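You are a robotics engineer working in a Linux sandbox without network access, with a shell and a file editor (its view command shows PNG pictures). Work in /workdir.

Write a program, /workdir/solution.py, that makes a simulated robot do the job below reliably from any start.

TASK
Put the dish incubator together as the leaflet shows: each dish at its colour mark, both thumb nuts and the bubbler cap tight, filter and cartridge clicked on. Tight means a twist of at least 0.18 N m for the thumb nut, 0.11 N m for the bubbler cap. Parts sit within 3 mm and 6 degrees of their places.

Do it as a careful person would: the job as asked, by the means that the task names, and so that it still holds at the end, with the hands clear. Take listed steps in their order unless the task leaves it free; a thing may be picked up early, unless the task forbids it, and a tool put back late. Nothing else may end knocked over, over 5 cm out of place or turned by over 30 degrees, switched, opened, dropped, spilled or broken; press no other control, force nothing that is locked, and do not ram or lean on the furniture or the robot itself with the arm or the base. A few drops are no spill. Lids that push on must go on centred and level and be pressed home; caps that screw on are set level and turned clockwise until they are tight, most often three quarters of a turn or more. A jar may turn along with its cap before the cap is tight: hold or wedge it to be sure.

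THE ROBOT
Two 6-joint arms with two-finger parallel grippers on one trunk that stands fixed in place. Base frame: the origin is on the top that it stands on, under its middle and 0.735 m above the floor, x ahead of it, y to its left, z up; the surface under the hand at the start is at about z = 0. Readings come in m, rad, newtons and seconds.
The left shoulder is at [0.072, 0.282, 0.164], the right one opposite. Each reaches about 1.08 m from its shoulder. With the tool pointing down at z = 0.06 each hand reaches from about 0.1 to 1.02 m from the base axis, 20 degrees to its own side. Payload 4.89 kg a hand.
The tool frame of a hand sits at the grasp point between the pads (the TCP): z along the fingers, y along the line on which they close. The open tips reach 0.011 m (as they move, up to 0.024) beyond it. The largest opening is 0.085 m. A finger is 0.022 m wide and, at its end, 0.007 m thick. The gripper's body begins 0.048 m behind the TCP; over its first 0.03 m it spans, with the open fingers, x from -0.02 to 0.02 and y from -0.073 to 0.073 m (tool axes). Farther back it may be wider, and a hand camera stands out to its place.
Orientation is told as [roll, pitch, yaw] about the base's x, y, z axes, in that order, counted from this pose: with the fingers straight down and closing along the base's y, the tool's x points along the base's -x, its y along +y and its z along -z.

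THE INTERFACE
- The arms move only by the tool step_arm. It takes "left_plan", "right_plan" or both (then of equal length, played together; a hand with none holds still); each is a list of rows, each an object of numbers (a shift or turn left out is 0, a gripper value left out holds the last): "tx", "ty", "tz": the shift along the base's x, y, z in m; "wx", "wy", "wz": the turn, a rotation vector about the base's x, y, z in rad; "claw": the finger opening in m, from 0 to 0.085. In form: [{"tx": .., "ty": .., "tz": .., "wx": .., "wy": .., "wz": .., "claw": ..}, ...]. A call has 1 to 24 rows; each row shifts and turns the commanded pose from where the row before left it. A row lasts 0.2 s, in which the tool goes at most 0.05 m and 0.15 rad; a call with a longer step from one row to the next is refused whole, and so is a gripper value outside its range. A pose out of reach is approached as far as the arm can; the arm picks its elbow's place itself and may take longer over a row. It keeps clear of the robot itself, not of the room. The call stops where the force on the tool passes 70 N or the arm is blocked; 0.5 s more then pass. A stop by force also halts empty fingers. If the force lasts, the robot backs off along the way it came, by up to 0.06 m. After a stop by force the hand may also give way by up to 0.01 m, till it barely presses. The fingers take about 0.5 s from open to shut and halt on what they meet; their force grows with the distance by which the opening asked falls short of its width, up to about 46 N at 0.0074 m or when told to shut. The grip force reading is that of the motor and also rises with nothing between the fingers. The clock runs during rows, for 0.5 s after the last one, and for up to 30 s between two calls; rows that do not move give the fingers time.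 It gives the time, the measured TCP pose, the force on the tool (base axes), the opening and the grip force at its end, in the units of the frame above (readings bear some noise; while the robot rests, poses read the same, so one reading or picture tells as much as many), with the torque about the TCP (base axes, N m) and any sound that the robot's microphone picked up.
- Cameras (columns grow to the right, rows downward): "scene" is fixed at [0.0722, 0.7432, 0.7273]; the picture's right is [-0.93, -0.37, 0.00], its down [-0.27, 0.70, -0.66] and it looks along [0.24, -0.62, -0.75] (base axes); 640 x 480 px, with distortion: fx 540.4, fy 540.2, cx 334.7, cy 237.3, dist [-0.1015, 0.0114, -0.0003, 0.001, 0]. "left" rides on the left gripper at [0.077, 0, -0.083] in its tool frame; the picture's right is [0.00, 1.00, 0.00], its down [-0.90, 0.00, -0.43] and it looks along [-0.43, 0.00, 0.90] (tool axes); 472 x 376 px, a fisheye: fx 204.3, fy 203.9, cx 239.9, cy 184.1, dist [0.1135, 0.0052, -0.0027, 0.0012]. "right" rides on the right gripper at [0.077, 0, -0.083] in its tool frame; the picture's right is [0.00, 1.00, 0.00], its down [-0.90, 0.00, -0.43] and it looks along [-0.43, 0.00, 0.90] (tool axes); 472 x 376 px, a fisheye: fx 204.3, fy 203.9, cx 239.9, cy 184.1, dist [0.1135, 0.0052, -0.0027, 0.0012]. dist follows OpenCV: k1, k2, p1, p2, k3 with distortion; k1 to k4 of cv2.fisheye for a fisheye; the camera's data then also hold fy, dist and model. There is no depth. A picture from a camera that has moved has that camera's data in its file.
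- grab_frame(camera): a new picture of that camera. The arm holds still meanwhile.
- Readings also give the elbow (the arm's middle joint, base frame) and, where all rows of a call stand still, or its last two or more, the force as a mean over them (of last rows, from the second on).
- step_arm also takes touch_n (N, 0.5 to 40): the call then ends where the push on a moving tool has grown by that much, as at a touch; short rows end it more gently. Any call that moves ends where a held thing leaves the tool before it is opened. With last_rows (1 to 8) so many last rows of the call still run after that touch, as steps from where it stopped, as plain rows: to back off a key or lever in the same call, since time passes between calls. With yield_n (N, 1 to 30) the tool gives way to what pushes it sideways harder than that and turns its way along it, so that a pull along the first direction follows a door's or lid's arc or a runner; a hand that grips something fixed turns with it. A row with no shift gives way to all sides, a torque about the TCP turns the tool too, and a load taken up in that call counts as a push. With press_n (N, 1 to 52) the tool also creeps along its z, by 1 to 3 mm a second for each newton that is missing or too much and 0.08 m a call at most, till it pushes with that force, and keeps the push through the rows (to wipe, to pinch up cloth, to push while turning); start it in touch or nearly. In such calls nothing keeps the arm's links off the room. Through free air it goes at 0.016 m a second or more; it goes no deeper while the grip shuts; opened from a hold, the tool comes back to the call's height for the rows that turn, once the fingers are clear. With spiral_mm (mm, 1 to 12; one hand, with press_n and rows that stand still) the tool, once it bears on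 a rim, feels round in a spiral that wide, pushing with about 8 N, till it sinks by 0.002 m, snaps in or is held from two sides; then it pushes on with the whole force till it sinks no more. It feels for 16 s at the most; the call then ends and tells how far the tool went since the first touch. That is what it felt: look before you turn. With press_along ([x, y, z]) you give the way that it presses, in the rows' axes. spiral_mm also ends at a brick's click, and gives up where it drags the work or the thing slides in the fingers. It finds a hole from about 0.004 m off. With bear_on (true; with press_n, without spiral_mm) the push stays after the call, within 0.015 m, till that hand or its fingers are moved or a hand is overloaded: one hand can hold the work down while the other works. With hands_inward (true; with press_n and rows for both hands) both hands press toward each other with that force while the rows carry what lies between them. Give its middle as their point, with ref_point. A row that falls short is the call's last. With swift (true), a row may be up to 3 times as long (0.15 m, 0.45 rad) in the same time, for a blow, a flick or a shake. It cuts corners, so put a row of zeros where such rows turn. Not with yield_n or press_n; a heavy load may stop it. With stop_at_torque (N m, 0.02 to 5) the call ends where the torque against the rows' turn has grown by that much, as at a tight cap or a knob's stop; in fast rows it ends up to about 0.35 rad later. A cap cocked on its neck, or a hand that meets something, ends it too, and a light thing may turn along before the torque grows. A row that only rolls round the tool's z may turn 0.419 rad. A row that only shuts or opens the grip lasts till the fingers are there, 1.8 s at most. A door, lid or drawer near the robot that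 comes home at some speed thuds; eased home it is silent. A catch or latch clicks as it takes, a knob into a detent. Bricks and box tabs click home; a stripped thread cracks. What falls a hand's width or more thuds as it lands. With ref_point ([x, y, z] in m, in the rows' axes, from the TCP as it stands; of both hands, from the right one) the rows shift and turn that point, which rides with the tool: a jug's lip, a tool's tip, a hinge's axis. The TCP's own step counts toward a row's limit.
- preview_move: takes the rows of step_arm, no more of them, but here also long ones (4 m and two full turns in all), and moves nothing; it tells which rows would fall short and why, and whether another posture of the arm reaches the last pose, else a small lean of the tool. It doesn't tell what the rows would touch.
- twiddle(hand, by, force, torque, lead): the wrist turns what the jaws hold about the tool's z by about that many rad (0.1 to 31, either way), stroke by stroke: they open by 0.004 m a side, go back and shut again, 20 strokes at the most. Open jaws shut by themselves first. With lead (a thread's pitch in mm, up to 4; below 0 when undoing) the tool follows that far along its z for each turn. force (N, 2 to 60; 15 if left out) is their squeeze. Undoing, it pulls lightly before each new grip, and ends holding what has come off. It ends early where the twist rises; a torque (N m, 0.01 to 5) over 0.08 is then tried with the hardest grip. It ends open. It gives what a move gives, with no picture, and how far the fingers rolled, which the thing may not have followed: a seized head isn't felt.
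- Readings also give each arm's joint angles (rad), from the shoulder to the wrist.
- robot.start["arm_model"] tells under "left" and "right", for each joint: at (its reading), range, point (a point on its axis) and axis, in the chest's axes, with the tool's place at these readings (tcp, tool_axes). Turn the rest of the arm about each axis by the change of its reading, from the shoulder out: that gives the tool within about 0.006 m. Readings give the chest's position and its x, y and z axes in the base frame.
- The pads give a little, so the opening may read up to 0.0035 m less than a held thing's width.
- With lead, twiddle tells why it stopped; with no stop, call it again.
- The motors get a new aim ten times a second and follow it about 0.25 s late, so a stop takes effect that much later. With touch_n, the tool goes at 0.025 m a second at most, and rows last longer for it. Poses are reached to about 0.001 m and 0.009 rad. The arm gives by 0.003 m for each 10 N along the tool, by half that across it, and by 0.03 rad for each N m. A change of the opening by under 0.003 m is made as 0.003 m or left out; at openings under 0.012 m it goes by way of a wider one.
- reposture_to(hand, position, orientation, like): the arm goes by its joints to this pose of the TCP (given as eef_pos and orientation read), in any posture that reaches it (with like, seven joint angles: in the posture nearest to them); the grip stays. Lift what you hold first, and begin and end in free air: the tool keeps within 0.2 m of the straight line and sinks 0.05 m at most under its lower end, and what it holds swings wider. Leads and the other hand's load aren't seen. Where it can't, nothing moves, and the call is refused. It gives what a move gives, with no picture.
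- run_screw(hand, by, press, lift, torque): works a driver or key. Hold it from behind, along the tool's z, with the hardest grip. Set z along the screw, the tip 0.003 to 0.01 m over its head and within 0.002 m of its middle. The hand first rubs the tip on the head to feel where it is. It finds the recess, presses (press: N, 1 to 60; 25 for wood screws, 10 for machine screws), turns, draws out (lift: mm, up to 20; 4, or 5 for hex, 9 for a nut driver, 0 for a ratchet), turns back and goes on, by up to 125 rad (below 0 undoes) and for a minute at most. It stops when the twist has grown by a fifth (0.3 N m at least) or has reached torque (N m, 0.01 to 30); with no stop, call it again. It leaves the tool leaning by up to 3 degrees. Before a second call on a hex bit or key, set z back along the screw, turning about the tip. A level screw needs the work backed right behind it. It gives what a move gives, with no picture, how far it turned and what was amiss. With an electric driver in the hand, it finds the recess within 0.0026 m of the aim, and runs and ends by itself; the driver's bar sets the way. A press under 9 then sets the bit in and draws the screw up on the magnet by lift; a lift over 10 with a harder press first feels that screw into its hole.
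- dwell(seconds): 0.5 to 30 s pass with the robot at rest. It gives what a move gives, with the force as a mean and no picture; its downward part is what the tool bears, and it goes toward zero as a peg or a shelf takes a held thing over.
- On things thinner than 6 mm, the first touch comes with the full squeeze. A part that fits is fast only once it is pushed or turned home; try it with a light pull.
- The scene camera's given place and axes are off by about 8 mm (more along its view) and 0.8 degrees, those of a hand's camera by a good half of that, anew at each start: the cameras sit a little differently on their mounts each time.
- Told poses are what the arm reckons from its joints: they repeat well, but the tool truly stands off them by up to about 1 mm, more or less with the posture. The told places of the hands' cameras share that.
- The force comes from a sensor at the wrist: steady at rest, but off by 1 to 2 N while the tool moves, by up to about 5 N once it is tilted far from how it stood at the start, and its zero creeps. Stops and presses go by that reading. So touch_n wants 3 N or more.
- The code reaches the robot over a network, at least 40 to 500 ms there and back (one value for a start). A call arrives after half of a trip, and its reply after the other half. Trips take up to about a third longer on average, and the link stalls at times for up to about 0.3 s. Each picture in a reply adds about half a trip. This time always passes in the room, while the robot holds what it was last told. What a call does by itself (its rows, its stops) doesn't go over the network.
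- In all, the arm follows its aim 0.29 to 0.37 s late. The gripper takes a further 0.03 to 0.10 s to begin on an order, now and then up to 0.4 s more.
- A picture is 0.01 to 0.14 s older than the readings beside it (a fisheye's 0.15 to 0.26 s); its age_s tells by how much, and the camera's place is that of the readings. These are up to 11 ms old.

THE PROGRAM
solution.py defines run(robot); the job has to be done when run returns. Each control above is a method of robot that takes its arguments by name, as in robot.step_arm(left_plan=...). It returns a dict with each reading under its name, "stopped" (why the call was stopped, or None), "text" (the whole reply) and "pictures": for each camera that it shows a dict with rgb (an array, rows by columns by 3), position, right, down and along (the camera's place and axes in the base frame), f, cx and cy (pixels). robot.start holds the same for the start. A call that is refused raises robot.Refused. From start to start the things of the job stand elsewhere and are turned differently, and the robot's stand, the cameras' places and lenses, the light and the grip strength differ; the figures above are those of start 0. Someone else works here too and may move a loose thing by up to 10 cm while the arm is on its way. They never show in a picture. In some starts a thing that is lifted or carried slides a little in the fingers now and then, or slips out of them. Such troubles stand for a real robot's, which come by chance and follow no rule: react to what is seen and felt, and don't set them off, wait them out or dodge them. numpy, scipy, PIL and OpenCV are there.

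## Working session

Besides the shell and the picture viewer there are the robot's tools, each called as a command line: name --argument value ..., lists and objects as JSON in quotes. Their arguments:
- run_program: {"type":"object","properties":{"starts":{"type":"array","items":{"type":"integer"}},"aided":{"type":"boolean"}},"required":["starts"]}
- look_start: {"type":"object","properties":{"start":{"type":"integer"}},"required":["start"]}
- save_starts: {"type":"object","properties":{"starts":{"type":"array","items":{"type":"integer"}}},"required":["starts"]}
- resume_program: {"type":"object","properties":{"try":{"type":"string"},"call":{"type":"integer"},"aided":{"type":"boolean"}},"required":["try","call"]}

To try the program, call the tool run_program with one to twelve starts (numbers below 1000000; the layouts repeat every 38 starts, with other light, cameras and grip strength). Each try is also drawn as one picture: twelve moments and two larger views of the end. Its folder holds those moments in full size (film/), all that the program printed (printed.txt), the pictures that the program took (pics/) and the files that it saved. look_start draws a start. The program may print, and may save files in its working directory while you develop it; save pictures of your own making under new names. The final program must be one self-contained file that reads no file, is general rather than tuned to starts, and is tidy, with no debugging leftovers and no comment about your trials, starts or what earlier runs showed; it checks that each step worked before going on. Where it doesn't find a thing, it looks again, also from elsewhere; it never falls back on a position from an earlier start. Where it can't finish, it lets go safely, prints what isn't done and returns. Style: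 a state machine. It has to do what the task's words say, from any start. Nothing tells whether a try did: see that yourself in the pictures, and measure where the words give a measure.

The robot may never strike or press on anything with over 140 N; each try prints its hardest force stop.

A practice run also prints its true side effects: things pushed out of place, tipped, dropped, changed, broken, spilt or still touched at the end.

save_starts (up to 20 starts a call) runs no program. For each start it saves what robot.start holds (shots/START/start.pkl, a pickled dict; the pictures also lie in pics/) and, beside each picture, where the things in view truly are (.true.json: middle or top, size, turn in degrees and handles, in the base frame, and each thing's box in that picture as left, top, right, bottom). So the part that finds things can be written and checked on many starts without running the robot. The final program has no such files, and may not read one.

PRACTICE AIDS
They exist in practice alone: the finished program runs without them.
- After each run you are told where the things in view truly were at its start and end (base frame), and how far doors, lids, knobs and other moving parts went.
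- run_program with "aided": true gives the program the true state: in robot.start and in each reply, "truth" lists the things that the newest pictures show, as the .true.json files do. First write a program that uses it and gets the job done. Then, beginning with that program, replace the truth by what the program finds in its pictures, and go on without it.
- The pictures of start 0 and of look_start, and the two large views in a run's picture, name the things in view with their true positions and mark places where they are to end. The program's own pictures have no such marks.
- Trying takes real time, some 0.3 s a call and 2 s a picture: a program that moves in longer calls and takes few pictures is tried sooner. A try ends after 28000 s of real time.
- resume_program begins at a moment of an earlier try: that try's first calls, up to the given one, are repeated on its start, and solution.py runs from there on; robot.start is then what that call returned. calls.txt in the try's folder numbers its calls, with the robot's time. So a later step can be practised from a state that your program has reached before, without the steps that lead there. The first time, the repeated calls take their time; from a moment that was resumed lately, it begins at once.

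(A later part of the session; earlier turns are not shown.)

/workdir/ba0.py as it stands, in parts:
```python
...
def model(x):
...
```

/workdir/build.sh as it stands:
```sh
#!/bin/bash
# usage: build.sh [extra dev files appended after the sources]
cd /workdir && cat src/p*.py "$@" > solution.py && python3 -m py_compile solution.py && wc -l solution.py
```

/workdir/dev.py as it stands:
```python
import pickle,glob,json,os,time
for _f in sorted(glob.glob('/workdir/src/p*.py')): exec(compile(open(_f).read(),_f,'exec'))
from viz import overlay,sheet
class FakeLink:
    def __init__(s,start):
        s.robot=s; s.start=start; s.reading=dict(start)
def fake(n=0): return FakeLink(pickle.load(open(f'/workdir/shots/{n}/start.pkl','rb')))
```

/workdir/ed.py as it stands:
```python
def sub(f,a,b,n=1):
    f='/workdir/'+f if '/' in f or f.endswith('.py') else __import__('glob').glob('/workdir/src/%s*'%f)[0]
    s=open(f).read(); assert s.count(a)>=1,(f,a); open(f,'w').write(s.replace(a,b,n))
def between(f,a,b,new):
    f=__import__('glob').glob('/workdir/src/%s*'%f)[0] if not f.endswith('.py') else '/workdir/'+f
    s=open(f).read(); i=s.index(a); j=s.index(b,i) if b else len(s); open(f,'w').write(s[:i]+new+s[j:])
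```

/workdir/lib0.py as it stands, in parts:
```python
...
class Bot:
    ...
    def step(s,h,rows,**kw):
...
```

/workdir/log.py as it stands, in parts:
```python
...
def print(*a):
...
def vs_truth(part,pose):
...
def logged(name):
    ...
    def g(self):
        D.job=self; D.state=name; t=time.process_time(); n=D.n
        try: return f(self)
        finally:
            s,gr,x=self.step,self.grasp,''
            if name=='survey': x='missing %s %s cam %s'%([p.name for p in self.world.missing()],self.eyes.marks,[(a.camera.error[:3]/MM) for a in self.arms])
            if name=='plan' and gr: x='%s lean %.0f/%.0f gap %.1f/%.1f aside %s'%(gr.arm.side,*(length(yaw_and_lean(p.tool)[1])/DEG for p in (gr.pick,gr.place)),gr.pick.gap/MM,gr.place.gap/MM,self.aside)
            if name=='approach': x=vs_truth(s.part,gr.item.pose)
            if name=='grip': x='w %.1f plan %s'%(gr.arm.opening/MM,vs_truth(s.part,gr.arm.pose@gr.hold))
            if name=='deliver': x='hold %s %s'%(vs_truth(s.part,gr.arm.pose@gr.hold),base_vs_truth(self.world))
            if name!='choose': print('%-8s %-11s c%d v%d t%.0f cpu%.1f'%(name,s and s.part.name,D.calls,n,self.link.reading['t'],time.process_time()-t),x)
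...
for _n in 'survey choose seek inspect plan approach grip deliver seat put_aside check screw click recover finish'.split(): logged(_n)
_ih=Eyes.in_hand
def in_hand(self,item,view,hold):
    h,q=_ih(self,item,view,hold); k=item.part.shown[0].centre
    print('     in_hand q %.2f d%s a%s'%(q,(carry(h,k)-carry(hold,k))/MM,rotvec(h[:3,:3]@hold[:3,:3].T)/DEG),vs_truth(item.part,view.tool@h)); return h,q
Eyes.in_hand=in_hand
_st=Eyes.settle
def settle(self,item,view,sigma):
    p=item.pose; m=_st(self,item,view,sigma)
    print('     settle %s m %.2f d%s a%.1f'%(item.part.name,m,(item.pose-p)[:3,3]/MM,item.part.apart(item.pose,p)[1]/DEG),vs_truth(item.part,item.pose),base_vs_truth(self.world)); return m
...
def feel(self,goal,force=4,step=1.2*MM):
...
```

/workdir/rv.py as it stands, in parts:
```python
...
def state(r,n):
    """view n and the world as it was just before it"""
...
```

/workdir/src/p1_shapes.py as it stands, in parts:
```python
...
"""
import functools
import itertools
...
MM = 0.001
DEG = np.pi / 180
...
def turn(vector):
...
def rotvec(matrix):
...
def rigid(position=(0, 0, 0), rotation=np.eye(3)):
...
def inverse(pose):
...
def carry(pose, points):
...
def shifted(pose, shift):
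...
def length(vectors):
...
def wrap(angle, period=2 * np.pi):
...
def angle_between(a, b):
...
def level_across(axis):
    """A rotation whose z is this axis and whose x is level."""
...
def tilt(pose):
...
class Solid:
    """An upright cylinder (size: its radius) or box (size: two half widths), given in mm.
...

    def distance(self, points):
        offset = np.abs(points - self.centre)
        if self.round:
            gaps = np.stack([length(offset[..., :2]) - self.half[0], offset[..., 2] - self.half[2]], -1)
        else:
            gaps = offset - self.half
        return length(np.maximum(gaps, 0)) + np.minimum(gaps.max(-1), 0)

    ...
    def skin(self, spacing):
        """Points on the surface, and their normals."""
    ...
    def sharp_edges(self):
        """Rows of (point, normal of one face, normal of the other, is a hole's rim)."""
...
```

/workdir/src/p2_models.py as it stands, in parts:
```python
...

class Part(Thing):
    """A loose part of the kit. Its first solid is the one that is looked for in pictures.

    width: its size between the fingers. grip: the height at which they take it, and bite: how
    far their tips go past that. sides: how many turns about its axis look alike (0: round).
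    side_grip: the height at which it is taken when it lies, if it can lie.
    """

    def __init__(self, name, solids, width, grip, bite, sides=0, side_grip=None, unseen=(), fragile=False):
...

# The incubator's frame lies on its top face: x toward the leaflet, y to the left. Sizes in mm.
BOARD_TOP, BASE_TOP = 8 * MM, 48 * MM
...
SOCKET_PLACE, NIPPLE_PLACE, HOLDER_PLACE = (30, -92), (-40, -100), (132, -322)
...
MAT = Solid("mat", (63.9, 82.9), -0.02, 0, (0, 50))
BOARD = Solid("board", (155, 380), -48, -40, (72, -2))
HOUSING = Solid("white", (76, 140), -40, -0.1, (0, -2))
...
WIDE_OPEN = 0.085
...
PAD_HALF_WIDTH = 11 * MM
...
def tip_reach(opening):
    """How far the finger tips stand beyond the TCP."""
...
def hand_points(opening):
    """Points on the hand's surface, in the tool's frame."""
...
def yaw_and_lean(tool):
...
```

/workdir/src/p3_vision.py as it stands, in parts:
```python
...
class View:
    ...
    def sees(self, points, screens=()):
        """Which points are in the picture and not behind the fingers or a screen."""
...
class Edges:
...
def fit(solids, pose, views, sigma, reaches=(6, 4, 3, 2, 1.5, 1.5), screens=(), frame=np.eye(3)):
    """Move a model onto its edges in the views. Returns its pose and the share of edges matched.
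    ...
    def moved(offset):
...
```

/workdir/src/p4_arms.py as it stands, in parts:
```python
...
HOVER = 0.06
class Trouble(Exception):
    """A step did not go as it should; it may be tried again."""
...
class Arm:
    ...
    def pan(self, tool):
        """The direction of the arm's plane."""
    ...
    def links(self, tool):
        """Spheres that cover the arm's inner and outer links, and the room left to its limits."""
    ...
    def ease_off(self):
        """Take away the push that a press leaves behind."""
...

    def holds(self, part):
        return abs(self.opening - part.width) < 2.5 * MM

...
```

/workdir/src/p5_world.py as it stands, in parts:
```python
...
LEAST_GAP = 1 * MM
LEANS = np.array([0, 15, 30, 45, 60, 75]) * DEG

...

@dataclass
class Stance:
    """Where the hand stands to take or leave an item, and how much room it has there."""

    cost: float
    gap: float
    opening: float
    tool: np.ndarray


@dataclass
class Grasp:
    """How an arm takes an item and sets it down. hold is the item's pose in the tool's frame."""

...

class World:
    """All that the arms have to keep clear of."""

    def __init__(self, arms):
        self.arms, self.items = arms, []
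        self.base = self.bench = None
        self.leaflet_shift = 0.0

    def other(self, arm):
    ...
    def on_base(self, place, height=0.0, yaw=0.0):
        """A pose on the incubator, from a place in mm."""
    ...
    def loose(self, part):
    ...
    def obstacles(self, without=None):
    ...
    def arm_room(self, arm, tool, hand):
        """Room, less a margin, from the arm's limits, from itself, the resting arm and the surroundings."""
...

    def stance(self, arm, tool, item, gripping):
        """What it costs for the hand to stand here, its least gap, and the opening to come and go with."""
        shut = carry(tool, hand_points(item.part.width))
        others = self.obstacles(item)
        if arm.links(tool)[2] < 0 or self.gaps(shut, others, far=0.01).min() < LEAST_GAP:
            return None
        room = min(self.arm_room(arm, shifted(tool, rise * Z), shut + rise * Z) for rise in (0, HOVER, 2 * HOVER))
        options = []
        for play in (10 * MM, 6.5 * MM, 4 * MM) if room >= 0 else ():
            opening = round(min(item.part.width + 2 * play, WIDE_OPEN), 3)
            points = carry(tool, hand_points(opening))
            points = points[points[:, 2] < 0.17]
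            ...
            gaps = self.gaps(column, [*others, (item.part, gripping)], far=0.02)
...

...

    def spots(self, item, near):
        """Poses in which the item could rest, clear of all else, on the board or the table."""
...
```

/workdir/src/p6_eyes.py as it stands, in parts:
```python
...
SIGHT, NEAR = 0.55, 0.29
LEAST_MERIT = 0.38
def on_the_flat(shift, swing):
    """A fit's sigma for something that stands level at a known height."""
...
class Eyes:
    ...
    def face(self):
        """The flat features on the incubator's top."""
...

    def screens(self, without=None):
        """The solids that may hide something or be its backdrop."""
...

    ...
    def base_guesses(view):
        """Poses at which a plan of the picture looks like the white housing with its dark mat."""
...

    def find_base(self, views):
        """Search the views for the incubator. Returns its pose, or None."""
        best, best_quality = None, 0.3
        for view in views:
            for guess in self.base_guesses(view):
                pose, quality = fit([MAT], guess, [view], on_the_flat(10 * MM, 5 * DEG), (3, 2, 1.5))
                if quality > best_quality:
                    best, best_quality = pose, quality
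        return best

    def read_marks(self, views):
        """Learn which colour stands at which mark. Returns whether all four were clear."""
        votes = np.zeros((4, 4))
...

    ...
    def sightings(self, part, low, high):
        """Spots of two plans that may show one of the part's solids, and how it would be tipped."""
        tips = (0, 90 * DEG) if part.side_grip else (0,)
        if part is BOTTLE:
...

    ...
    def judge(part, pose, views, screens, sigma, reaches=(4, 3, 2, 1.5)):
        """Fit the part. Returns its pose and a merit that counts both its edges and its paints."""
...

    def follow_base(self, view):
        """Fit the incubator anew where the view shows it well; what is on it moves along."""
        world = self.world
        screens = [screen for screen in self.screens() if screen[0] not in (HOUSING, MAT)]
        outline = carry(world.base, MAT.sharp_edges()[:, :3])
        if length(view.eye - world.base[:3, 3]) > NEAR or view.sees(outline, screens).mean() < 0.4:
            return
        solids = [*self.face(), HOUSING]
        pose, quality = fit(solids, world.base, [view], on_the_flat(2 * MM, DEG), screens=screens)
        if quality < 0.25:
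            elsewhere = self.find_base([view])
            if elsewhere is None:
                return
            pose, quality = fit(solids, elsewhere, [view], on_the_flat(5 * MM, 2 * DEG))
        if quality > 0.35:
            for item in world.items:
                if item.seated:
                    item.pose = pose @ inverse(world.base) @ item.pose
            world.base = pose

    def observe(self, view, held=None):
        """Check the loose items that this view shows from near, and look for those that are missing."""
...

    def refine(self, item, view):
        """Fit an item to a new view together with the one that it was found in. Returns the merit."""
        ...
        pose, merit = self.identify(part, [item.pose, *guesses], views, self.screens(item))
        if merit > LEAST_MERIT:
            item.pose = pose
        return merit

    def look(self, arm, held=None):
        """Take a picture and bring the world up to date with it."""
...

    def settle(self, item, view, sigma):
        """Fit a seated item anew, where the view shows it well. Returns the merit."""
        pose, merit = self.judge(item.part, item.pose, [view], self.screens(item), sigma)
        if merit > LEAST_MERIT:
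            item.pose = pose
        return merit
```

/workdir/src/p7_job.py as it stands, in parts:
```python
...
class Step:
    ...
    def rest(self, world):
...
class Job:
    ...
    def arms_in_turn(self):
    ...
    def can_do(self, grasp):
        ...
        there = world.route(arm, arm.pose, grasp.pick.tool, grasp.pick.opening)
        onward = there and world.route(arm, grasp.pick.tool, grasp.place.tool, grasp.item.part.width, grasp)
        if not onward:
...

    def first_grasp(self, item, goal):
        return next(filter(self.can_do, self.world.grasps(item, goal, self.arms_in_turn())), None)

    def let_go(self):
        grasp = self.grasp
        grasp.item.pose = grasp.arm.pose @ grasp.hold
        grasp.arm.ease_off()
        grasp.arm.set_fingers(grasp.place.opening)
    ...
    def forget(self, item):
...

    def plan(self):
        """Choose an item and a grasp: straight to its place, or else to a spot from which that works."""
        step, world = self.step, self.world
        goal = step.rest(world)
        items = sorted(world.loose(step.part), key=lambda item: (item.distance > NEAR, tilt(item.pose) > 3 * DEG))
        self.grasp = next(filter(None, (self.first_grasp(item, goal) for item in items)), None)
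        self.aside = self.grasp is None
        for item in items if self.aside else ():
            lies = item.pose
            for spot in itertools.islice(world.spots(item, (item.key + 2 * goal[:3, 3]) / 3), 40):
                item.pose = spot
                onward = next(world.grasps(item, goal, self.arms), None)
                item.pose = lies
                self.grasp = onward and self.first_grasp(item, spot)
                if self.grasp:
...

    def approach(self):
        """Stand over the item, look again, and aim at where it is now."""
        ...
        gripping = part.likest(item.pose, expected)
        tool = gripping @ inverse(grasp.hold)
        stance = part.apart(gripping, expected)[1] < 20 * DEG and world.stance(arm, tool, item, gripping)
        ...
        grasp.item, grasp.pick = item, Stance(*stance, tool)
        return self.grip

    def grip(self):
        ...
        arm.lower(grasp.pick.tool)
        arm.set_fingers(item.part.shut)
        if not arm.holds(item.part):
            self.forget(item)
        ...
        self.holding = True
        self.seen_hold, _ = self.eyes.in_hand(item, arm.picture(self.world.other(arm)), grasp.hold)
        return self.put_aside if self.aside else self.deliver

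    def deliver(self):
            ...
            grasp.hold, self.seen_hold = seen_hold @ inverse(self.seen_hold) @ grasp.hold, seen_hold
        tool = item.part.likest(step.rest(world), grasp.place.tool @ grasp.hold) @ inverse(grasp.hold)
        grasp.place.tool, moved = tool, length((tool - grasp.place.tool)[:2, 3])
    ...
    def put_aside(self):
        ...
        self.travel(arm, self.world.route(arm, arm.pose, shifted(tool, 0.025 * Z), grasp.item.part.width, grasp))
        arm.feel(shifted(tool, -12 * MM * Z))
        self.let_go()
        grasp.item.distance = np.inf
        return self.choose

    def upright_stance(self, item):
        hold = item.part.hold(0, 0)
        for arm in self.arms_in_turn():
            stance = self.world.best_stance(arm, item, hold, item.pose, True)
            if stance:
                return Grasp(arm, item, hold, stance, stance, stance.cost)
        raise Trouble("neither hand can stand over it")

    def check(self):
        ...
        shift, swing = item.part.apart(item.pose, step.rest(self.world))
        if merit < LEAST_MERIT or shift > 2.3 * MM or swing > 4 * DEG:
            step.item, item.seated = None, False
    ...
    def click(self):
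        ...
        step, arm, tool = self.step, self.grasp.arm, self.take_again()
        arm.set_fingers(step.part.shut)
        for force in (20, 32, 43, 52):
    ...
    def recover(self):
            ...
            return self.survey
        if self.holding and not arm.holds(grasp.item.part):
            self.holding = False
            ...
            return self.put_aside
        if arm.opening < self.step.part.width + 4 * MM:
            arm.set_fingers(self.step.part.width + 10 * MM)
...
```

```bash
cd /workdir && git init -q 2>/dev/null; cp -r src src_v1; python3 - <<'E'
from ed import *
between('p2','class Part(Thing):','# The incubator\'s frame','''class Handle:
    """Where a part is taken, given in mm.

    width: its size between the fingers. height: where they take it when it stands, and bite: how
    far their tips go past that. lying: the height at which they take it when it lies, if it can.
    """

    def __init__(self, width, height, bite, lying=0, fragile=False):
        self.width, self.height, self.bite, self.lying = width * MM, height * MM, bite * MM, lying * MM
        self.shut = self.width - 4 * MM if fragile else 0.0

    def hold(self, lean=0.0, tipped=0.0, slide=0.0):
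        """The part's pose in the frame of a tool that takes it across its x, leaning off its axis."""
        if tipped < 30 * DEG:
            height, bite, slant = self.height, self.bite, abs(lean)
        else:
            height, bite, slant = self.lying or self.height, max(self.width / 2 - 3 * MM, 8 * MM), abs(tipped - abs(lean))
        depth = min((bite - PAD_HALF_WIDTH * np.sin(slant)) / np.cos(slant), 14 * MM)
        axes = turn(lean * X) @ np.array([Y, X, -Z]).T
        return inverse(rigid((height + slide) * Z + (depth - tip_reach(self.width)) * axes[:, 2], axes))


class Part(Thing):
    """A loose part of the kit. Its first solid is the one that is looked for in pictures.

    sides: how many turns about its axis look alike (0: round). heart: the paint at its middle.
    """

    def __init__(self, name, solids, handle, sides=0, unseen=(), heart=None):
        super().__init__([*solids, *unseen])
        self.name, self.shown, self.handle, self.sides = name, solids, handle, sides
        self.heart, self.can_lie = heart or solids[0].paint, handle.lying > 0
        self.skins = [solid.skin(max(4 * MM, solid.half.max() / 6)) for solid in self.solids]
        self.skin = np.vstack([points for points, _ in self.skins])

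    def likest(self, pose, model):
        """Of the poses in which the part looks as it does at pose, the nearest to model."""
        between = inverse(pose) @ model
        twist = np.arctan2(between[1, 0] - between[0, 1], between[0, 0] + between[1, 1])
        if self.sides:
            twist -= wrap(twist, 2 * np.pi / self.sides)
        return pose @ rigid(rotation=turn(twist * Z))

    def apart(self, first, second):
        """The distance and the angle between two poses of the part."""
        first, key = self.likest(first, second), self.shown[0].centre
        return length(carry(first, key) - carry(second, key)), length(rotvec(first[:3, :3] @ second[:3, :3].T))


COLOURS = ("red", "green", "blue", "yellow")
PLATE = Part("dish plate", [Solid("yellow", (28, 52), 0, 13, holes=[(18.6, 26, 1), (18.6, -26, 1)])],
             Handle(56, 7, 4.5), sides=2)
DISHES = {colour: Part(colour + " dish", [Solid(colour, 18, 7, 14, holes=[(11, 0, 1)])],
                       Handle(37, 10.5, 4, fragile=True), unseen=[Solid("glass", 17.5, 0, 7)], heart="glass")
          for colour in COLOURS}
COVER = Part("cover", [Solid("blue", (5.2, 25.2), 38, 57.6)],
             Handle(12, 49, 6.5), sides=2, unseen=[Solid("glass", (62, 81), 0, 38)])
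NUT = Part("thumb nut", [Solid("black", 12.7, 4, 14, holes=[(3, 0, 1)]), Solid("black", 7, 0, 4)],
           Handle(25.4, 9, 5, lying=8))
BOTTLE = Part("bottle", [Solid("white", 12, 54, 68, holes=[(8, 0, 1)]), Solid("glass", (17.1, 17.1), 35, 53.5),
                         Solid("water", (17.1, 17.1), 0, 35)],
              Handle(34, 42, 10, lying=38), sides=4)
CAP = Part("bubbler cap", [Solid("blue", 17, 35, 53), Solid("white", 4, 53, 63), Solid("white", 2.8, 0, 35)],
           Handle(34, 44, 7, lying=44))
CAP_TUBE = Handle(5.6, 19, 8, lying=19)
FILTER = Part("gas filter", [Solid("yellow", 15, 12, 20), Solid("white", 3, 20, 32)],
              Handle(30, 16, 6, lying=16), unseen=[Solid("white", 7, 0, 12)])
CARTRIDGE = Part("cartridge", [Solid("black", 12.9, 12, 50), Solid("green", 12.8, 50, 58),
                               Solid("white", 13, 0, 12, holes=[(4.3, 0, -1)])],
                 Handle(26, 45, 12, lying=41))
KIT = [PLATE, PLATE, *DISHES.values(), COVER, NUT, NUT, BOTTLE, CAP, FILTER, CARTRIDGE]

''')
sub('p2','''BOARD = Solid(''','''RING = Solid("white", 13.6, -0.02, 0, NIPPLE_PLACE)
BOARD = Solid(''')
sub('p6','part.side_grip','part.can_lie',99)
sub('p4','''    def holds(self, part):
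        return abs(self.opening - part.width) < 2.5 * MM''','''    def holds(self, handle):
        return abs(self.opening - handle.width) < 2.5 * MM''')
between('p5','@dataclass\nclass Grasp','class World','''@dataclass
class Grasp:
    """How an arm takes an item and sets it down. hold is the item's pose in the tool's frame."""

    arm: Arm
    item: Item
    handle: Handle
    hold: np.ndarray
    pick: Stance = None
    place: Stance = None


''')
between('p5','    def stance(self','    def spots','''    def stance(self, grasp, gripping):
        """How the hand stands round its item at this pose, with the best opening; None without room."""
        arm, width, tool = grasp.arm, grasp.handle.width, gripping @ inverse(grasp.hold)
        shut, others = carry(tool, hand_points(width)), self.obstacles(grasp.item)
        if arm.links(tool)[2] < 0 or self.gaps(shut, others, far=0.01).min() < LEAST_GAP:
            return None
        room = min(self.arm_room(arm, shifted(tool, rise * Z), shut + rise * Z) for rise in (0, HOVER, 2 * HOVER))
        if room < 0:
            return None
        roll = abs(wrap(yaw_and_lean(tool)[0] - arm.pan(tool)))
        awkward, options = 0.3 * np.exp(-room / 0.01) + 0.03 * roll + abs(tool[2, 1]), []
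        for play in (10 * MM, 6.5 * MM, 4 * MM):
            opening = round(min(width + 2 * play, WIDE_OPEN), 3)
            points = carry(tool, hand_points(opening))
            points = points[points[:, 2] < 0.17]
            column = np.vstack([points + rise * Z for rise in (0, 0.012, 0.025, 0.045)])
            gaps = self.gaps(column, [*others, (grasp.item.part, gripping)], far=0.02)
            if gaps.min() > LEAST_GAP:
                options.append(Stance(np.exp(-gaps / (4 * MM)).sum() + awkward, gaps.min(), opening, tool))
            if gaps[:-1].min() > 2 * MM + play:
                break
        return min(options, key=lambda option: option.cost, default=None)

    def best_stance(self, grasp, pose, most_lean=78 * DEG):
        """Of the turns about the item's axis that look alike, the one at which the hand stands best."""
        count, options = grasp.item.part.sides or 18, []
        if count > 4 and tilt(pose) > 10 * DEG:
            pose = rigid(pose[:3, 3], level_across(pose[:3, 2]))
        for angle in np.arange(count) * 2 * np.pi / count:
            gripping = pose @ rigid(rotation=turn(angle * Z))
            tool = gripping @ inverse(grasp.hold)
            if abs(tool[2, 1]) < 0.3 and angle_between(tool[:3, 2], -Z) < most_lean:
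                options.append(self.stance(grasp, gripping))
        return min(filter(None, options), key=lambda option: option.cost, default=None)

    def grasps(self, item, handle, goal, arms):
        """Ways to take the item and set it at goal: the roomy and upright ones first."""
        def cost(grasp):
            return grasp.pick.cost + grasp.place.cost + 0.3 * arms.index(grasp.arm)

        tipped, tight = tilt(item.pose), []
        slides = (0, 2 * MM) if tipped < 30 * DEG else (0, 5 * MM, 9 * MM, -5 * MM)
        sizes = sorted(LEANS, key=lambda size: max(abs(tilt(goal) - size), abs(tipped - size)))
        for slide, size in itertools.product(slides, sizes):
            found = []
            for arm, lean in itertools.product(arms, {size, -size}):
                grasp = Grasp(arm, item, handle, handle.hold(lean, tipped, slide))
                grasp.pick = self.best_stance(grasp, item.pose, 53 * DEG)
                grasp.place = grasp.pick and self.best_stance(grasp, goal)
                if grasp.place:
                    (found if min(grasp.pick.gap, grasp.place.gap) > 2.2 * MM else tight).append(grasp)
            yield from sorted(found, key=cost)
        yield from sorted(tight, key=cost)

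    def detours(self, item, goal, arms):
        """Ways to move the item to a free spot from which it can be taken to goal."""
        part, lies = item.part, item.pose
        for handle in [part.handle, CAP_TUBE] if part is CAP else [part.handle]:
            if not any(self.grasps(item, handle, lies, arms)):
                continue
            for spot in itertools.islice(self.spots(item, (item.key + goal[:3, 3]) / 2), 60):
                item.pose = spot
                onward = next(self.grasps(item, part.handle, goal, arms), None)
                item.pose = lies
                if onward and onward.pick.cost + onward.place.cost < 1.5:
                    yield from itertools.islice(self.grasps(item, handle, spot, arms), 2)

''')
sub('p5','LEANS = np.array([0, 15, 30, 45, 60, 75]) * DEG','LEANS = np.array([0, 15, 30, 45, 60, 75, 90]) * DEG')
between('p6','    def follow_base','    def observe','''    def follow_base(self, view):
        """Fit the incubator anew where the view shows it well; what is on it moves along."""
        world, (solids, least_quality) = self.world, self.landmarks()
        dishes = [dish.shown[0] for dish in DISHES.values() if MAT not in solids]
        screens = [screen for screen in self.screens() if screen[0] not in (HOUSING, MAT, *dishes)]
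        outline = carry(world.base, np.vstack([solid.sharp_edges()[:, :3] + solid.centre for solid in solids]))
        if length(view.eye - world.base[:3, 3]) > NEAR or view.sees(outline, screens).mean() < 0.4:
            return
        pose, quality = fit(solids, world.base, [view], on_the_flat(2 * MM, 0.5 * DEG), (4, 3, 2, 1.5), screens)
        if quality < least_quality:
            pose = self.find_base([view])
        if pose is not None:
            for item in world.items:
                if item.seated:
                    item.pose = pose @ inverse(world.base) @ item.pose
            world.base = pose

''')
between('p6','    def find_base','    def read_marks','''    def find_base(self, views):
        """Search the views for the incubator. Returns its pose, or None."""
        best, (solids, best_quality) = None, self.landmarks()
        for view in views:
            for guess in self.base_guesses(view):
                reach = max(3, 12 * MM * view.focal[0] / length(view.eye - guess[:3, 3]))
                pose, quality = fit(solids, guess, [view], on_the_flat(10 * MM, 5 * DEG), np.geomspace(reach, 1.5, 5))
                if quality > best_quality:
                    best, best_quality = pose, quality
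        return best

''')
sub('p6','''    def screens(self''','''    def landmarks(self):
        """What the incubator is known by, and the least quality of a true fit.

        The cover's walls blur the edges of the mat, so the dishes stand in for it once they are set.
        """
        world = self.world
        dishes = [item for item in world.items if item.seated and item.part in DISHES.values()]
        if len(dishes) < len(DISHES):
            return [*self.face(), *([RING] if self.marks else [])], 0.3
        lids = [dish.part.shown[0].moved(carry(inverse(world.base), dish.key)) for dish in dishes]
        return [*self.face()[1:], RING, *lids], 0.15

    def screens(self''')
sub('p2','''    def distance(self, points):
        offset''','''    def moved(self, centre):
        twin = copy.copy(self)
        twin.centre = centre
        return twin

    def distance(self, points):
        offset''')
sub('p1','import functools','import copy\nimport functools')
between('p6','    def in_hand','    def settle','')
sub('p6','''        if merit > LEAST_MERIT:
            item.pose = pose
        return merit

    def look''','''        if merit > LEAST_MERIT:
            item.pose = pose
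        return  merit

    def look''')
sub('p6','''        if merit > LEAST_MERIT:
            item.pose = pose
        return merit
''','''        if merit > LEAST_MERIT / 2:
            item.pose = pose
        return merit
''')
sub('p6','return  merit','return merit')
# ---- p7
sub('p7','grasp.item.part.width, grasp)','grasp.handle.width, grasp)',9)
sub('p7','item.part.width, grasp)','grasp.handle.width, grasp)',9)
between('p7','    def first_grasp','    def let_go','')
between('p7','    def plan(self','    def approach','''    def plan(self):
        """Choose an item and a grasp: straight to its place, or else to a spot from which that works."""
        part, world, arms, goal = self.step.part, self.world, self.arms_in_turn(), self.step.rest(self.world)
        items = sorted(world.loose(part), key=lambda item: (item.distance > NEAR, tilt(item.pose) > 3 * DEG))
        direct = (grasp for item in items for grasp in world.grasps(item, part.handle, goal, arms))
        detours = (grasp for item in items for grasp in world.detours(item, goal, arms))
        for self.aside, grasps in enumerate([direct, detours]):
            self.grasp = next(filter(self.can_do, grasps), None)
            if self.grasp:
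                return self.approach
        self.forget(items[0])
        raise Trouble("neither hand can take it")

''')
between('p7','        tool = gripping @ inverse(grasp.hold)','        return self.grip','''        grasp.item = item
        stance = part.apart(gripping, expected)[1] < 20 * DEG and world.stance(grasp, gripping)
        if not stance:
            raise Trouble("it lies otherwise than it seemed")
        grasp.pick = stance
''')
sub('p7','item.part.shut','grasp.handle.shut')
sub('p7','step.part.shut','step.part.handle.shut')
sub('p7','arm.holds(item.part)','arm.holds(grasp.handle)')
sub('p7','arm.holds(grasp.item.part)','arm.holds(grasp.handle)')
sub('p7','self.step.part.width','self.step.part.handle.width',9)
between('p7','        self.seen_hold, _ =','        return self.put_aside if','')
between('p7','        seen_hold, _ =','        tool = item.part.likest(step.rest','')
between('p7','        hold = item.part.hold(0, 0)','        raise Trouble("neither hand can stand','''        for arm in self.arms_in_turn():
            grasp = Grasp(arm, item, item.part.handle, item.part.handle.hold())
            grasp.pick = self.world.best_stance(grasp, item.pose)
            if grasp.pick:
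                return grasp
''')
sub('p7','if merit < LEAST_MERIT or shift','if merit < LEAST_MERIT / 2 or shift')
between('log.py','_ih=Eyes','_st=Eyes','')
sub('log.py',"x='w %.1f plan %s'%(gr.arm.opening/MM,vs_truth(s.part,gr.arm.pose@gr.hold))","x='w %.1f'%(gr.arm.opening/MM)")
E
cat > a4.py <<'E'
from rv import *
v,w,e=state('021_start0',40); it=w.loose(COVER)[0]; e.observe(v); it=w.loose(COVER)[0]; print(it.view.n,e.refine(it,v))
v,w,e=state('021_start3',57); e.observe(v); it=w.loose(CAP)[0]; goal=w.on_base(SOCKET_PLACE,.029)
t=time.time(); print(list(w.grasps(it,CAP.handle,goal,w.arms)),time.time()-t)
for g in itertools.islice(w.detours(it,goal,w.arms),3): print(g.arm.side,g.handle.width,g.pick.gap,g.pick.opening,g.place.gap,g.place.tool[:3,3]/MM,length(yaw_and_lean(g.pick.tool)[1])/DEG,time.time()-t)
E
python3 a4.py
```

```text
Traceback (most recent call last):
  File "<stdin>", line 206, in <module>
  File "/workdir/ed.py", line 3, in sub
    s=open(f).read(); assert s.count(a)>=1,(f,a); open(f,'w').write(s.replace(a,b,n))
                             ^^^^^^^^^^^^^
AssertionError: ('/workdir/src/p2_models.py', '    def distance(self, points):\n        offset')
Traceback (most recent call last):
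  File "/workdir/a4.py", line 2, in <module>
    v,w,e=state('021_start0',40); it=w.loose(COVER)[0]; e.observe(v); it=w.loose(COVER)[0]; print(it.view.n,e.refine(it,v))
                                                        ~~~~~~~~~^^^
  File "/workdir/src/p6_eyes.py", line 301, in observe
    self.follow_base(view)
    ~~~~~~~~~~~~~~~~^^^^^^
  File "/workdir/src/p6_eyes.py", line 283, in follow_base
    world, (solids, least_quality) = self.world, self.landmarks()
                                                 ~~~~~~~~~~~~~~^^
  File "/workdir/src/p6_eyes.py", line 96, in landmarks
    lids = [dish.part.shown[0].moved(carry(inverse(world.base), dish.key)) for dish in dishes]
            ^^^^^^^^^^^^^^^^^^^^^^^^
AttributeError: 'Solid' object has no attribute 'moved'
```

```bash
cd /workdir && python3 - <<'E'
from ed import *
sub('p1','''    def distance(self, points):
        offset''','''    def moved(self, centre):
        twin = copy.copy(self)
        twin.centre = centre
        return twin

    def distance(self, points):
        offset''')
sub('p1','import functools','import copy\nimport functools')
between('p6','    def in_hand','    def settle','')
between('p6','    def settle',None,'''    def settle(self, item, view, sigma):
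        """Fit a seated item anew, where the view shows it. Returns whether it does."""
        pose, merit = self.judge(item.part, item.pose, [view], self.screens(item), sigma)
        if merit > LEAST_MERIT / 2:
            item.pose = pose
        return merit
''')
sub('p7','grasp.item.part.width, grasp)','grasp.handle.width, grasp)',9)
sub('p7','item.part.width, grasp)','grasp.handle.width, grasp)',9)
between('p7','    def first_grasp','    def let_go','')
between('p7','    def plan(self','    def approach','''    def plan(self):
        """Choose an item and a grasp: straight to its place, or else to a spot from which that works."""
        part, world, arms, goal = self.step.part, self.world, self.arms_in_turn(), self.step.rest(self.world)
        items = sorted(world.loose(part), key=lambda item: (item.distance > NEAR, tilt(item.pose) > 3 * DEG))
        direct = (grasp for item in items for grasp in world.grasps(item, part.handle, goal, arms))
        detours = (grasp for item in items for grasp in world.detours(item, goal, arms))
        for self.aside, grasps in enumerate([direct, detours]):
            self.grasp = next(filter(self.can_do, grasps), None)
            if self.grasp:
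                return self.approach
        self.forget(items[0])
        raise Trouble("neither hand can take it")

''')
between('p7','        tool = gripping @ inverse(grasp.hold)','        return self.grip','''        grasp.item = item
        stance = part.apart(gripping, expected)[1] < 20 * DEG and world.stance(grasp, gripping)
        if not stance:
            raise Trouble("it lies otherwise than it seemed")
        grasp.pick = stance
''')
sub('p7','item.part.shut','grasp.handle.shut')
sub('p7','step.part.shut','step.part.handle.shut')
sub('p7','arm.holds(item.part)','arm.holds(grasp.handle)')
sub('p7','arm.holds(grasp.item.part)','arm.holds(grasp.handle)')
sub('p7','self.step.part.width','self.step.part.handle.width',9)
between('p7','        self.seen_hold, _ =','        return self.put_aside if','')
between('p7','        seen_hold, _ =','        tool = item.part.likest(step.rest','')
between('p7','        hold = item.part.hold(0, 0)','        raise Trouble("neither hand can stand','''        for arm in self.arms_in_turn():
            grasp = Grasp(arm, item, item.part.handle, item.part.handle.hold())
            grasp.pick = self.world.best_stance(grasp, item.pose)
            if grasp.pick:
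                return grasp
''')
sub('p7','if merit < LEAST_MERIT or shift','if merit < LEAST_MERIT / 2 or shift')
between('log.py','_ih=Eyes','_st=Eyes','')
sub('log.py',"x='w %.1f plan %s'%(gr.arm.opening/MM,vs_truth(s.part,gr.arm.pose@gr.hold))","x='w %.1f'%(gr.arm.opening/MM)")
E
python3 a4.py
```

```text
10 0.26639191997790107
[] 0.07406902313232422
right 0.0056 0.004500000000061032 0.026 0.004499999999999969 [ 348.2 -222.3   41.4] 0.00011452818929197551 0.38934803009033203
left 0.0056 0.0026829331638901295 0.026 0.002682933163831904 [ 353.1 -222.3   43.4] 15.000000091961743 0.4477660655975342
right 0.0056 0.004500000000061032 0.026 0.004500000000000011 [ 354.3 -237.    41.4] 0.00011452818929197551 0.6031763553619385
```

```bash
cd /workdir && python3 - <<'E'
from ed import *
sub('p7','''        grasp.item.pose = grasp.arm.pose @ grasp.hold
        grasp.arm.ease_off()''','''        grasp.item.pose, grasp.item.distance = grasp.arm.pose @ grasp.hold, np.inf
        grasp.arm.ease_off()''')
sub('p7','''        arm.feel(shifted(tool, -12 * MM * Z))
        self.let_go()
        grasp.item.distance = np.inf
''','''        arm.feel(shifted(tool, -4 * MM * Z))
        self.let_go()
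''')
E
./build.sh log.py
```

```text
1856 solution.py
```

run_program --starts '[0,3,4,6]' --aided true

```text
start 0: the program ran to its end; ended at 1182 s after 525 calls; force stops 0; side effects: none; picture: runs/022_start0/film.png
truly, at the start (base frame, m): dish plate middle [0.219, 0.294, 0.015], turned 157.0 degrees; dish plate middle [0.256, 0.41, 0.015], turned 101.0 degrees; blue culture dish middle [0.263, -0.174, 0.015], turned -86.0 degrees; red culture dish middle [0.323, -0.105, 0.015], turned -86.0 degrees; green culture dish middle [0.327, -0.169, 0.015], turned -86.0 degrees; yellow culture dish middle [0.258, -0.109, 0.015], turned -86.0 degrees; chamber cover middle [0.4, 0.342, 0.037], turned -86.0 degrees; humidifier bottle middle [0.405, 0.18, 0.042], turned 88.0 degrees; thumb nut middle [0.268, -0.241, 0.015], turned -86.0 degrees; thumb nut middle [0.313, -0.256, 0.015], turned 166.0 degrees; bubbler cap middle [0.454, -0.237, 0.025], turned 28.0 degrees; gas filter middle [0.382, -0.18, 0.024], turned -95.0 degrees; carbon cartridge middle [0.514, -0.15, 0.021], turned 64.0 degrees; incubator leaflet middle [0.618, 0.108, 0.133], turned -86.0 degrees; incubator kit board middle [0.349, 0.088, 0.023], turned -86.0 degrees
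truly, at the end (base frame, m): dish plate middle [0.276, 0.091, 0.055], turned 94.0 degrees; dish plate middle [0.269, 0.177, 0.055], turned 95.0 degrees; blue culture dish middle [0.295, 0.178, 0.064], turned -57.0 degrees; red culture dish middle [0.302, 0.093, 0.064], turned -124.0 degrees; green culture dish middle [0.243, 0.176, 0.064], turned -76.0 degrees; yellow culture dish middle [0.25, 0.089, 0.064], turned 167.0 degrees; chamber cover middle [0.273, 0.134, 0.077], turned -86.0 degrees; humidifier bottle middle [0.405, 0.18, 0.042], turned 88.0 degrees; thumb nut middle [0.229, 0.131, 0.099], turned -60.0 degrees; thumb nut middle [0.317, 0.138, 0.093], turned 177.0 degrees; bubbler cap middle [0.463, -0.252, 0.025], turned -58.0 degrees; gas filter middle [0.382, -0.18, 0.024], turned -95.0 degrees; carbon cartridge middle [0.511, -0.148, 0.021], turned 150.0 degrees
thumb nut: it does not sit right
thumb nut: it was not found
thumb nut: it is no longer where it was seen
thumb nut: neither hand can take it
thumb nut: neither hand can take it
thumb nut: neither hand can take it
thumb nut: neither hand can take it
thumb nut: neither hand can take it
thumb nut: neither hand can take it
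Not done: thumb nut, bottle, bubbler cap, gas filter, cartridge
real 2131 s, calls 525, pictures 135

start 3: the program ran to its end; ended at 422 s after 183 calls; force stops 0; side effects: none; picture: runs/022_start3/film.png
truly, at the start (base frame, m): dish plate middle [0.204, 0.154, 0.015], turned -75.0 degrees; dish plate middle [0.181, 0.285, 0.015], turned -94.0 degrees; blue culture dish middle [0.259, -0.317, 0.015], turned 69.0 degrees; red culture dish middle [0.373, -0.216, 0.015], turned 127.0 degrees; green culture dish middle [0.335, -0.288, 0.015], turned -78.0 degrees; yellow culture dish middle [0.287, -0.237, 0.015], turned 122.0 degrees; chamber cover middle [0.336, 0.229, 0.037], turned -78.0 degrees; humidifier bottle middle [0.362, 0.061, 0.042], turned -132.0 degrees; thumb nut middle [0.276, -0.402, 0.015], turned -72.0 degrees; thumb nut middle [0.372, -0.371, 0.015], turned 159.0 degrees; bubbler cap middle [0.503, -0.338, 0.025], turned 113.0 degrees; gas filter middle [0.414, -0.305, 0.024], turned 93.0 degrees; carbon cartridge middle [0.477, -0.229, 0.021], turned -79.0 degrees; incubator leaflet middle [0.584, 0.027, 0.133], turned -78.0 degrees; incubator kit board middle [0.32, -0.03, 0.023], turned -78.0 degrees; incubator base middle [0.25, -0.046, 0.055], turned -78.0 degrees
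truly, at the end (base frame, m): dish plate middle [0.23, 0.046, 0.055], turned -78.0 degrees; dish plate middle [0.248, -0.037, 0.055], turned 102.0 degrees; blue culture dish middle [0.255, 0.051, 0.064], turned 102.0 degrees; red culture dish middle [0.274, -0.033, 0.064], turned 122.0 degrees; green culture dish middle [0.205, 0.04, 0.064], turned -149.0 degrees; yellow culture dish middle [0.222, -0.044, 0.064], turned 165.0 degrees; chamber cover middle [0.238, 0.006, 0.077], turned -78.0 degrees; humidifier bottle middle [0.362, 0.061, 0.042], turned -132.0 degrees; thumb nut middle [0.276, -0.402, 0.015], turned -72.0 degrees; thumb nut middle [0.282, 0.015, 0.094], turned -1.0 degrees; bubbler cap middle [0.49, -0.344, 0.024], turned -156.0 degrees; gas filter middle [0.414, -0.305, 0.024], turned 93.0 degrees; carbon cartridge middle [0.474, -0.229, 0.021], turned -164.0 degrees
thumb nut: the left hand did not get where it was sent: out of reach
thumb nut: there is no free way for the left hand
thumb nut: there is no free way for the left hand
thumb nut: there is no free way for the left hand
thumb nut: there is no free way for the left hand
thumb nut: there is no free way for the left hand
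thumb nut: there is no free way for the left hand
thumb nut: there is no free way for the left hand
thumb nut: there is no free way for the left hand
thumb nut: there is no free way for the left hand
thumb nut: there is no free way for the left hand
thumb nut: there is no free way for the left hand
Not done: thumb nut, thumb nut, bottle, bubbler cap, gas filter, cartridge
real 916 s, calls 183, pictures 36

start 4: the program ran to its end; ended at 888 s after 441 calls; force stops 0; side effects: none; picture: runs/022_start4/film.png
truly, at the start (base frame, m): dish plate middle [0.267, 0.214, 0.015], turned -87.0 degrees; dish plate middle [0.204, 0.304, 0.015], turned 70.0 degrees; blue culture dish middle [0.233, -0.246, 0.015], turned -90.0 degrees; red culture dish middle [0.328, -0.177, 0.015], turned -15.0 degrees; green culture dish middle [0.298, -0.246, 0.015], turned -90.0 degrees; yellow culture dish middle [0.263, -0.177, 0.015], turned -92.0 degrees; chamber cover middle [0.436, 0.269, 0.037], turned -91.0 degrees; humidifier bottle middle [0.416, -0.138, 0.042], turned 36.0 degrees; thumb nut middle [0.219, -0.325, 0.015], turned -41.0 degrees; thumb nut middle [0.289, -0.367, 0.015], turned -152.0 degrees; bubbler cap middle [0.351, -0.305, 0.025], turned -177.0 degrees; gas filter middle [0.426, -0.202, 0.024], turned 63.0 degrees; carbon cartridge middle [0.467, -0.288, 0.021], turned 125.0 degrees; incubator leaflet middle [0.61, 0.006, 0.133], turned -90.0 degrees; incubator kit board middle [0.34, 0.008, 0.023], turned -90.0 degrees; incubator base middle [0.268, 0.009, 0.055], turned -90.0 degrees
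truly, at the end (base frame, m): dish plate middle [0.269, 0.105, 0.055], turned -90.0 degrees; dish plate middle [0.267, 0.019, 0.055], turned -90.0 degrees; blue culture dish middle [0.295, 0.105, 0.064], turned -91.0 degrees; red culture dish middle [0.294, 0.018, 0.064], turned -55.0 degrees; green culture dish middle [0.244, 0.105, 0.064], turned -6.0 degrees; yellow culture dish middle [0.242, 0.02, 0.064], turned -52.0 degrees; chamber cover middle [0.267, 0.06, 0.077], turned -90.0 degrees; humidifier bottle middle [0.416, -0.138, 0.042], turned 36.0 degrees; thumb nut middle [0.224, 0.062, 0.099], turned 71.0 degrees; thumb nut middle [0.312, 0.061, 0.093], turned -141.0 degrees; bubbler cap middle [0.35, -0.287, 0.025], turned 93.0 degrees; gas filter middle [0.425, -0.202, 0.024], turned 63.0 degrees; carbon cartridge middle [0.465, -0.289, 0.021], turned -149.0 degrees
thumb nut: it does not sit right
thumb nut: it is no longer where it was seen
thumb nut: it is no longer where it was seen
thumb nut: it is no longer where it was seen
thumb nut: it is no longer where it was seen
thumb nut: it is no longer where it was seen
thumb nut: it is no longer where it was seen
thumb nut: it is no longer where it was seen
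thumb nut: it is no longer where it was seen
thumb nut: it is no longer where it was seen
thumb nut: it is no longer where it was seen
thumb nut: it is no longer where it was seen
Not done: thumb nut, bottle, bubbler cap, gas filter, cartridge
real 1714 s, calls 441, pictures 109

start 6: the program ran to its end; ended at 1534 s after 643 calls; force stops 0; side effects: none; picture: runs/022_start6/film.png
truly, at the start (base frame, m): dish plate middle [0.25, 0.217, 0.015], turned -85.0 degrees; dish plate middle [0.228, 0.375, 0.015], turned -79.0 degrees; blue culture dish middle [0.232, -0.244, 0.015], turned -88.0 degrees; red culture dish middle [0.295, -0.177, 0.015], turned -88.0 degrees; green culture dish middle [0.297, -0.242, 0.015], turned -88.0 degrees; yellow culture dish middle [0.23, -0.179, 0.015], turned -88.0 degrees; chamber cover middle [0.393, 0.265, 0.037], turned -88.0 degrees; humidifier bottle middle [0.348, -0.365, 0.042], turned -1.0 degrees; thumb nut middle [0.234, -0.311, 0.015], turned -88.0 degrees; thumb nut middle [0.286, -0.322, 0.015], turned 104.0 degrees; bubbler cap middle [0.426, -0.347, 0.025], turned 135.0 degrees; gas filter middle [0.446, -0.283, 0.024], turned 25.0 degrees; carbon cartridge middle [0.461, -0.208, 0.021], turned 178.0 degrees; incubator leaflet middle [0.6, 0.021, 0.133], turned -88.0 degrees; incubator kit board middle [0.33, 0.014, 0.023], turned -88.0 degrees; incubator base middle [0.258, 0.012, 0.055], turned -88.0 degrees
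truly, at the end (base frame, m): dish plate middle [0.257, 0.02, 0.055], turned -89.0 degrees; dish plate middle [0.256, 0.108, 0.055], turned 92.0 degrees; blue culture dish middle [0.281, 0.109, 0.064], turned -73.0 degrees; red culture dish middle [0.284, 0.021, 0.064], turned -109.0 degrees; green culture dish middle [0.23, 0.106, 0.064], turned -2.0 degrees; yellow culture dish middle [0.232, 0.02, 0.064], turned -51.0 degrees; chamber cover middle [0.258, 0.065, 0.077], turned -88.0 degrees; humidifier bottle middle [0.348, -0.365, 0.042], turned -1.0 degrees; thumb nut middle [0.213, 0.063, 0.099], turned -61.0 degrees; thumb nut middle [0.301, 0.066, 0.093], turned 38.0 degrees; bubbler cap middle [0.413, -0.359, 0.025], turned -135.0 degrees; gas filter middle [0.446, -0.283, 0.024], turned 25.0 degrees; carbon cartridge middle [0.461, -0.21, 0.021], turned -92.0 degrees
green dish: it does not sit right
cover: it does not go in
thumb nut: it does not sit right
thumb nut: neither hand can take it
thumb nut: neither hand can take it
thumb nut: it is no longer where it was seen
thumb nut: it is no longer where it was seen
thumb nut: neither hand can take it
thumb nut: neither hand can take it
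thumb nut: it is no longer where it was seen
thumb nut: neither hand can take it
thumb nut: neither hand can take it
thumb nut: it is no longer where it was seen
thumb nut: neither hand can take it
Not done: thumb nut, bottle, bubbler cap, gas filter, cartridge
real 2934 s, calls 643, pictures 162
```

```bash
cd /workdir; for s in 0 4 6; do echo "== $s"; grep -B9 -A4 -m2 "does not sit right\|does not go in" runs/022_start$s/log.txt | cut -c1-180; done; echo == 3; grep -B12 -A3 "did not get where" runs/022_start3/log.txt | cut -c1-220
```

```text
== 0
screw    thumb nut   c171 v36 t475 cpu0.3 
plan     thumb nut   c172 v37 t475 cpu0.6 right lean 0/0 gap 6.1/10.0 aside 0
approach thumb nut   c174 v37 t480 cpu0.4 err[-0.6  0.3 -0. ] tilt 0/0 yaw 0
grip     thumb nut   c177 v38 t486 cpu0.0 w 26.0
deliver  thumb nut   c179 v38 t490 cpu0.1 hold err[-0.4  0.2 -0.7] tilt 0/1 yaw 0 base[ 0.1 -0.4]
     feel True [-0.1 -0.2 -0.7] F [ 0.2 -0.6  1.6]
seat     thumb nut   c184 v39 t501 cpu0.0 
     settle thumb nut m 0.17 d[0. 0. 0.] a0.0 err[-0.1 -0.1  0. ] tilt 0/0 yaw 0 base[-0.1 -0.5]
check    thumb nut   c186 v39 t502 cpu0.2 
thumb nut: it does not sit right
recover  thumb nut   c187 v40 t504 cpu0.0 
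inspect  thumb nut   c191 v40 t513 cpu1.0 
seek     thumb nut   c263 v41 t646 cpu25.3 
thumb nut: it was not found
== 4
plan     thumb nut   c177 v37 t490 cpu0.2 left lean 0/0 gap 6.1/10.0 aside 0
approach thumb nut   c179 v37 t496 cpu0.4 err[ 1.   0.3 -0. ] tilt 0/0 yaw 0
grip     thumb nut   c182 v38 t503 cpu0.0 w 25.5
deliver  thumb nut   c184 v38 t508 cpu0.1 hold err[-0.6 -0.   0.7] tilt 0/1 yaw 0 base[0.8 0.7]
     feel True [ 0.4  0.4 10. ] F [-0.3  0.  -0.1]
     . step_arm ['the left tool went since the first touch: [-0.001, 0.0001, -0.0095]', 'stopped in row 3 (left hand): it sank and bears again, or is held from two sides'] z 120.9
seat     thumb nut   c190 v39 t520 cpu0.0 
     settle thumb nut m 0.03 d[0. 0. 0.] a0.0 err[0.3 0.3 0. ] tilt 0/0 yaw 0 base[0.1 1.2]
check    thumb nut   c192 v39 t522 cpu0.2 
thumb nut: it does not sit right
recover  thumb nut   c193 v40 t524 cpu0.0 
inspect  thumb nut   c197 v40 t528 cpu0.5 
seek     thumb nut   c222 v41 t564 cpu6.1 
inspect  thumb nut   c225 v49 t569 cpu0.8 
== 6
     . step_arm ['head pan, tilt: [-0.028, 1.103]'] z 96.7
     . step_arm ['head pan, tilt: [-0.028, 1.103]'] z 89.1
     feel True [-0.2  0.1  2.6] F [ 0.  -0.3 -0.6]
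     . step_arm ['the left tool went since the first touch: [-0.0016, 0.0042, 0.0001]', 'head pan, tilt: [-0.028, 1.103]', 'stopped in row 3 (left hand): it sank and bears again, o
     . step_arm ['head pan, tilt: [-0.028, 1.103]'] z 86.0
     . step_arm ['head pan, tilt: [-0.028, 1.103]'] z 146.2
seat     green dish  c115 v26 t214 cpu0.0 
     settle green dish m 0.73 d[-2.1  3.  -0. ] a0.0 err[ 0.3 -0.7  0. ] tilt 0/0 yaw 0 base[ 1.2 -0.5]
check    green dish  c116 v26 t214 cpu0.1 
green dish: it does not sit right
     . step_arm ['head pan, tilt: [-0.028, 1.103]'] z 206.2
recover  green dish  c117 v27 t216 cpu0.0 
     . step_arm ['head pan, tilt: [-0.028, 1.103]'] z 140.0
     . step_arm ['head pan, tilt: [-0.028, 1.103]'] z 140.0
--
grip     cover       c157 v35 t279 cpu0.0 w 12.7
     . step_arm ['head pan, tilt: [-0.028, 1.103]'] z 157.1
deliver  cover       c159 v35 t282 cpu0.1 hold err[-0.   2.1  8.1] tilt 0/0 yaw -0 base[1.6 0.6]
     . step_arm ['head pan, tilt: [-0.028, 1.103]'] z 152.9
     . step_arm ['head pan, tilt: [-0.028, 1.103]'] z 139.2
     . step_arm ['head pan, tilt: [-0.028, 1.103]'] z 123.8
     feel True [0.1 0.2 8.8] F [ 0.1 -1.1 -1.5]
     . step_arm ['the left tool went since the first touch: [-0.0026, 0.0006, 0.0001]', 'head pan, tilt: [-0.028, 1.103]', 'stopped in row 3 (left hand): it sank and bears again, o
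seat     cover       c163 v36 t295 cpu0.0 
cover: it does not go in
recover  cover       c163 v36 t295 cpu0.0 
     . step_arm ['head pan, tilt: [-0.028, 1.103]'] z 104.1
     . step_arm ['head pan, tilt: [-0.028, 1.103]'] z 88.6
     . step_arm ['head pan, tilt: [-0.028, 1.103]'] z 88.3
== 3
plan     thumb nut   c147 v33 t254 cpu0.5 left lean 0/0 gap 6.1/10.0 aside 0
approach thumb nut   c150 v33 t259 cpu0.6 err[-0.6 -0.8 -0. ] tilt 0/0 yaw 0
grip     thumb nut   c153 v34 t266 cpu0.0 w 25.6
deliver  thumb nut   c155 v34 t270 cpu0.2 hold err[ 0.3 -0.3 -0.2] tilt 0/1 yaw 0 base[0.1 0.1]
     feel True [ 0.3  0.2 -0.4] F [-0.7  0.4  0.6]
seat     thumb nut   c160 v35 t279 cpu0.0 
     settle thumb nut m 0.85 d[-0.4  0.2 -0. ] a0.0 err[ 0.2 -1.   0. ] tilt 0/0 yaw 0 base[ 0.5 -0.2]
check    thumb nut   c162 v35 t281 cpu0.3 
     . twiddle ['fingers rolled: 9.425'] z 120.1
     . twiddle ['fingers rolled: 9.425'] z 118.9
     . twiddle ['fingers rolled: 9.425'] z 115.2
screw    thumb nut   c175 v36 t402 cpu0.1 
thumb nut: the left hand did not get where it was sent: out of reach
recover  thumb nut   c176 v36 t403 cpu0.0 
check    thumb nut   c176 v36 t403 cpu0.6 
thumb nut: there is no free way for the left hand
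```

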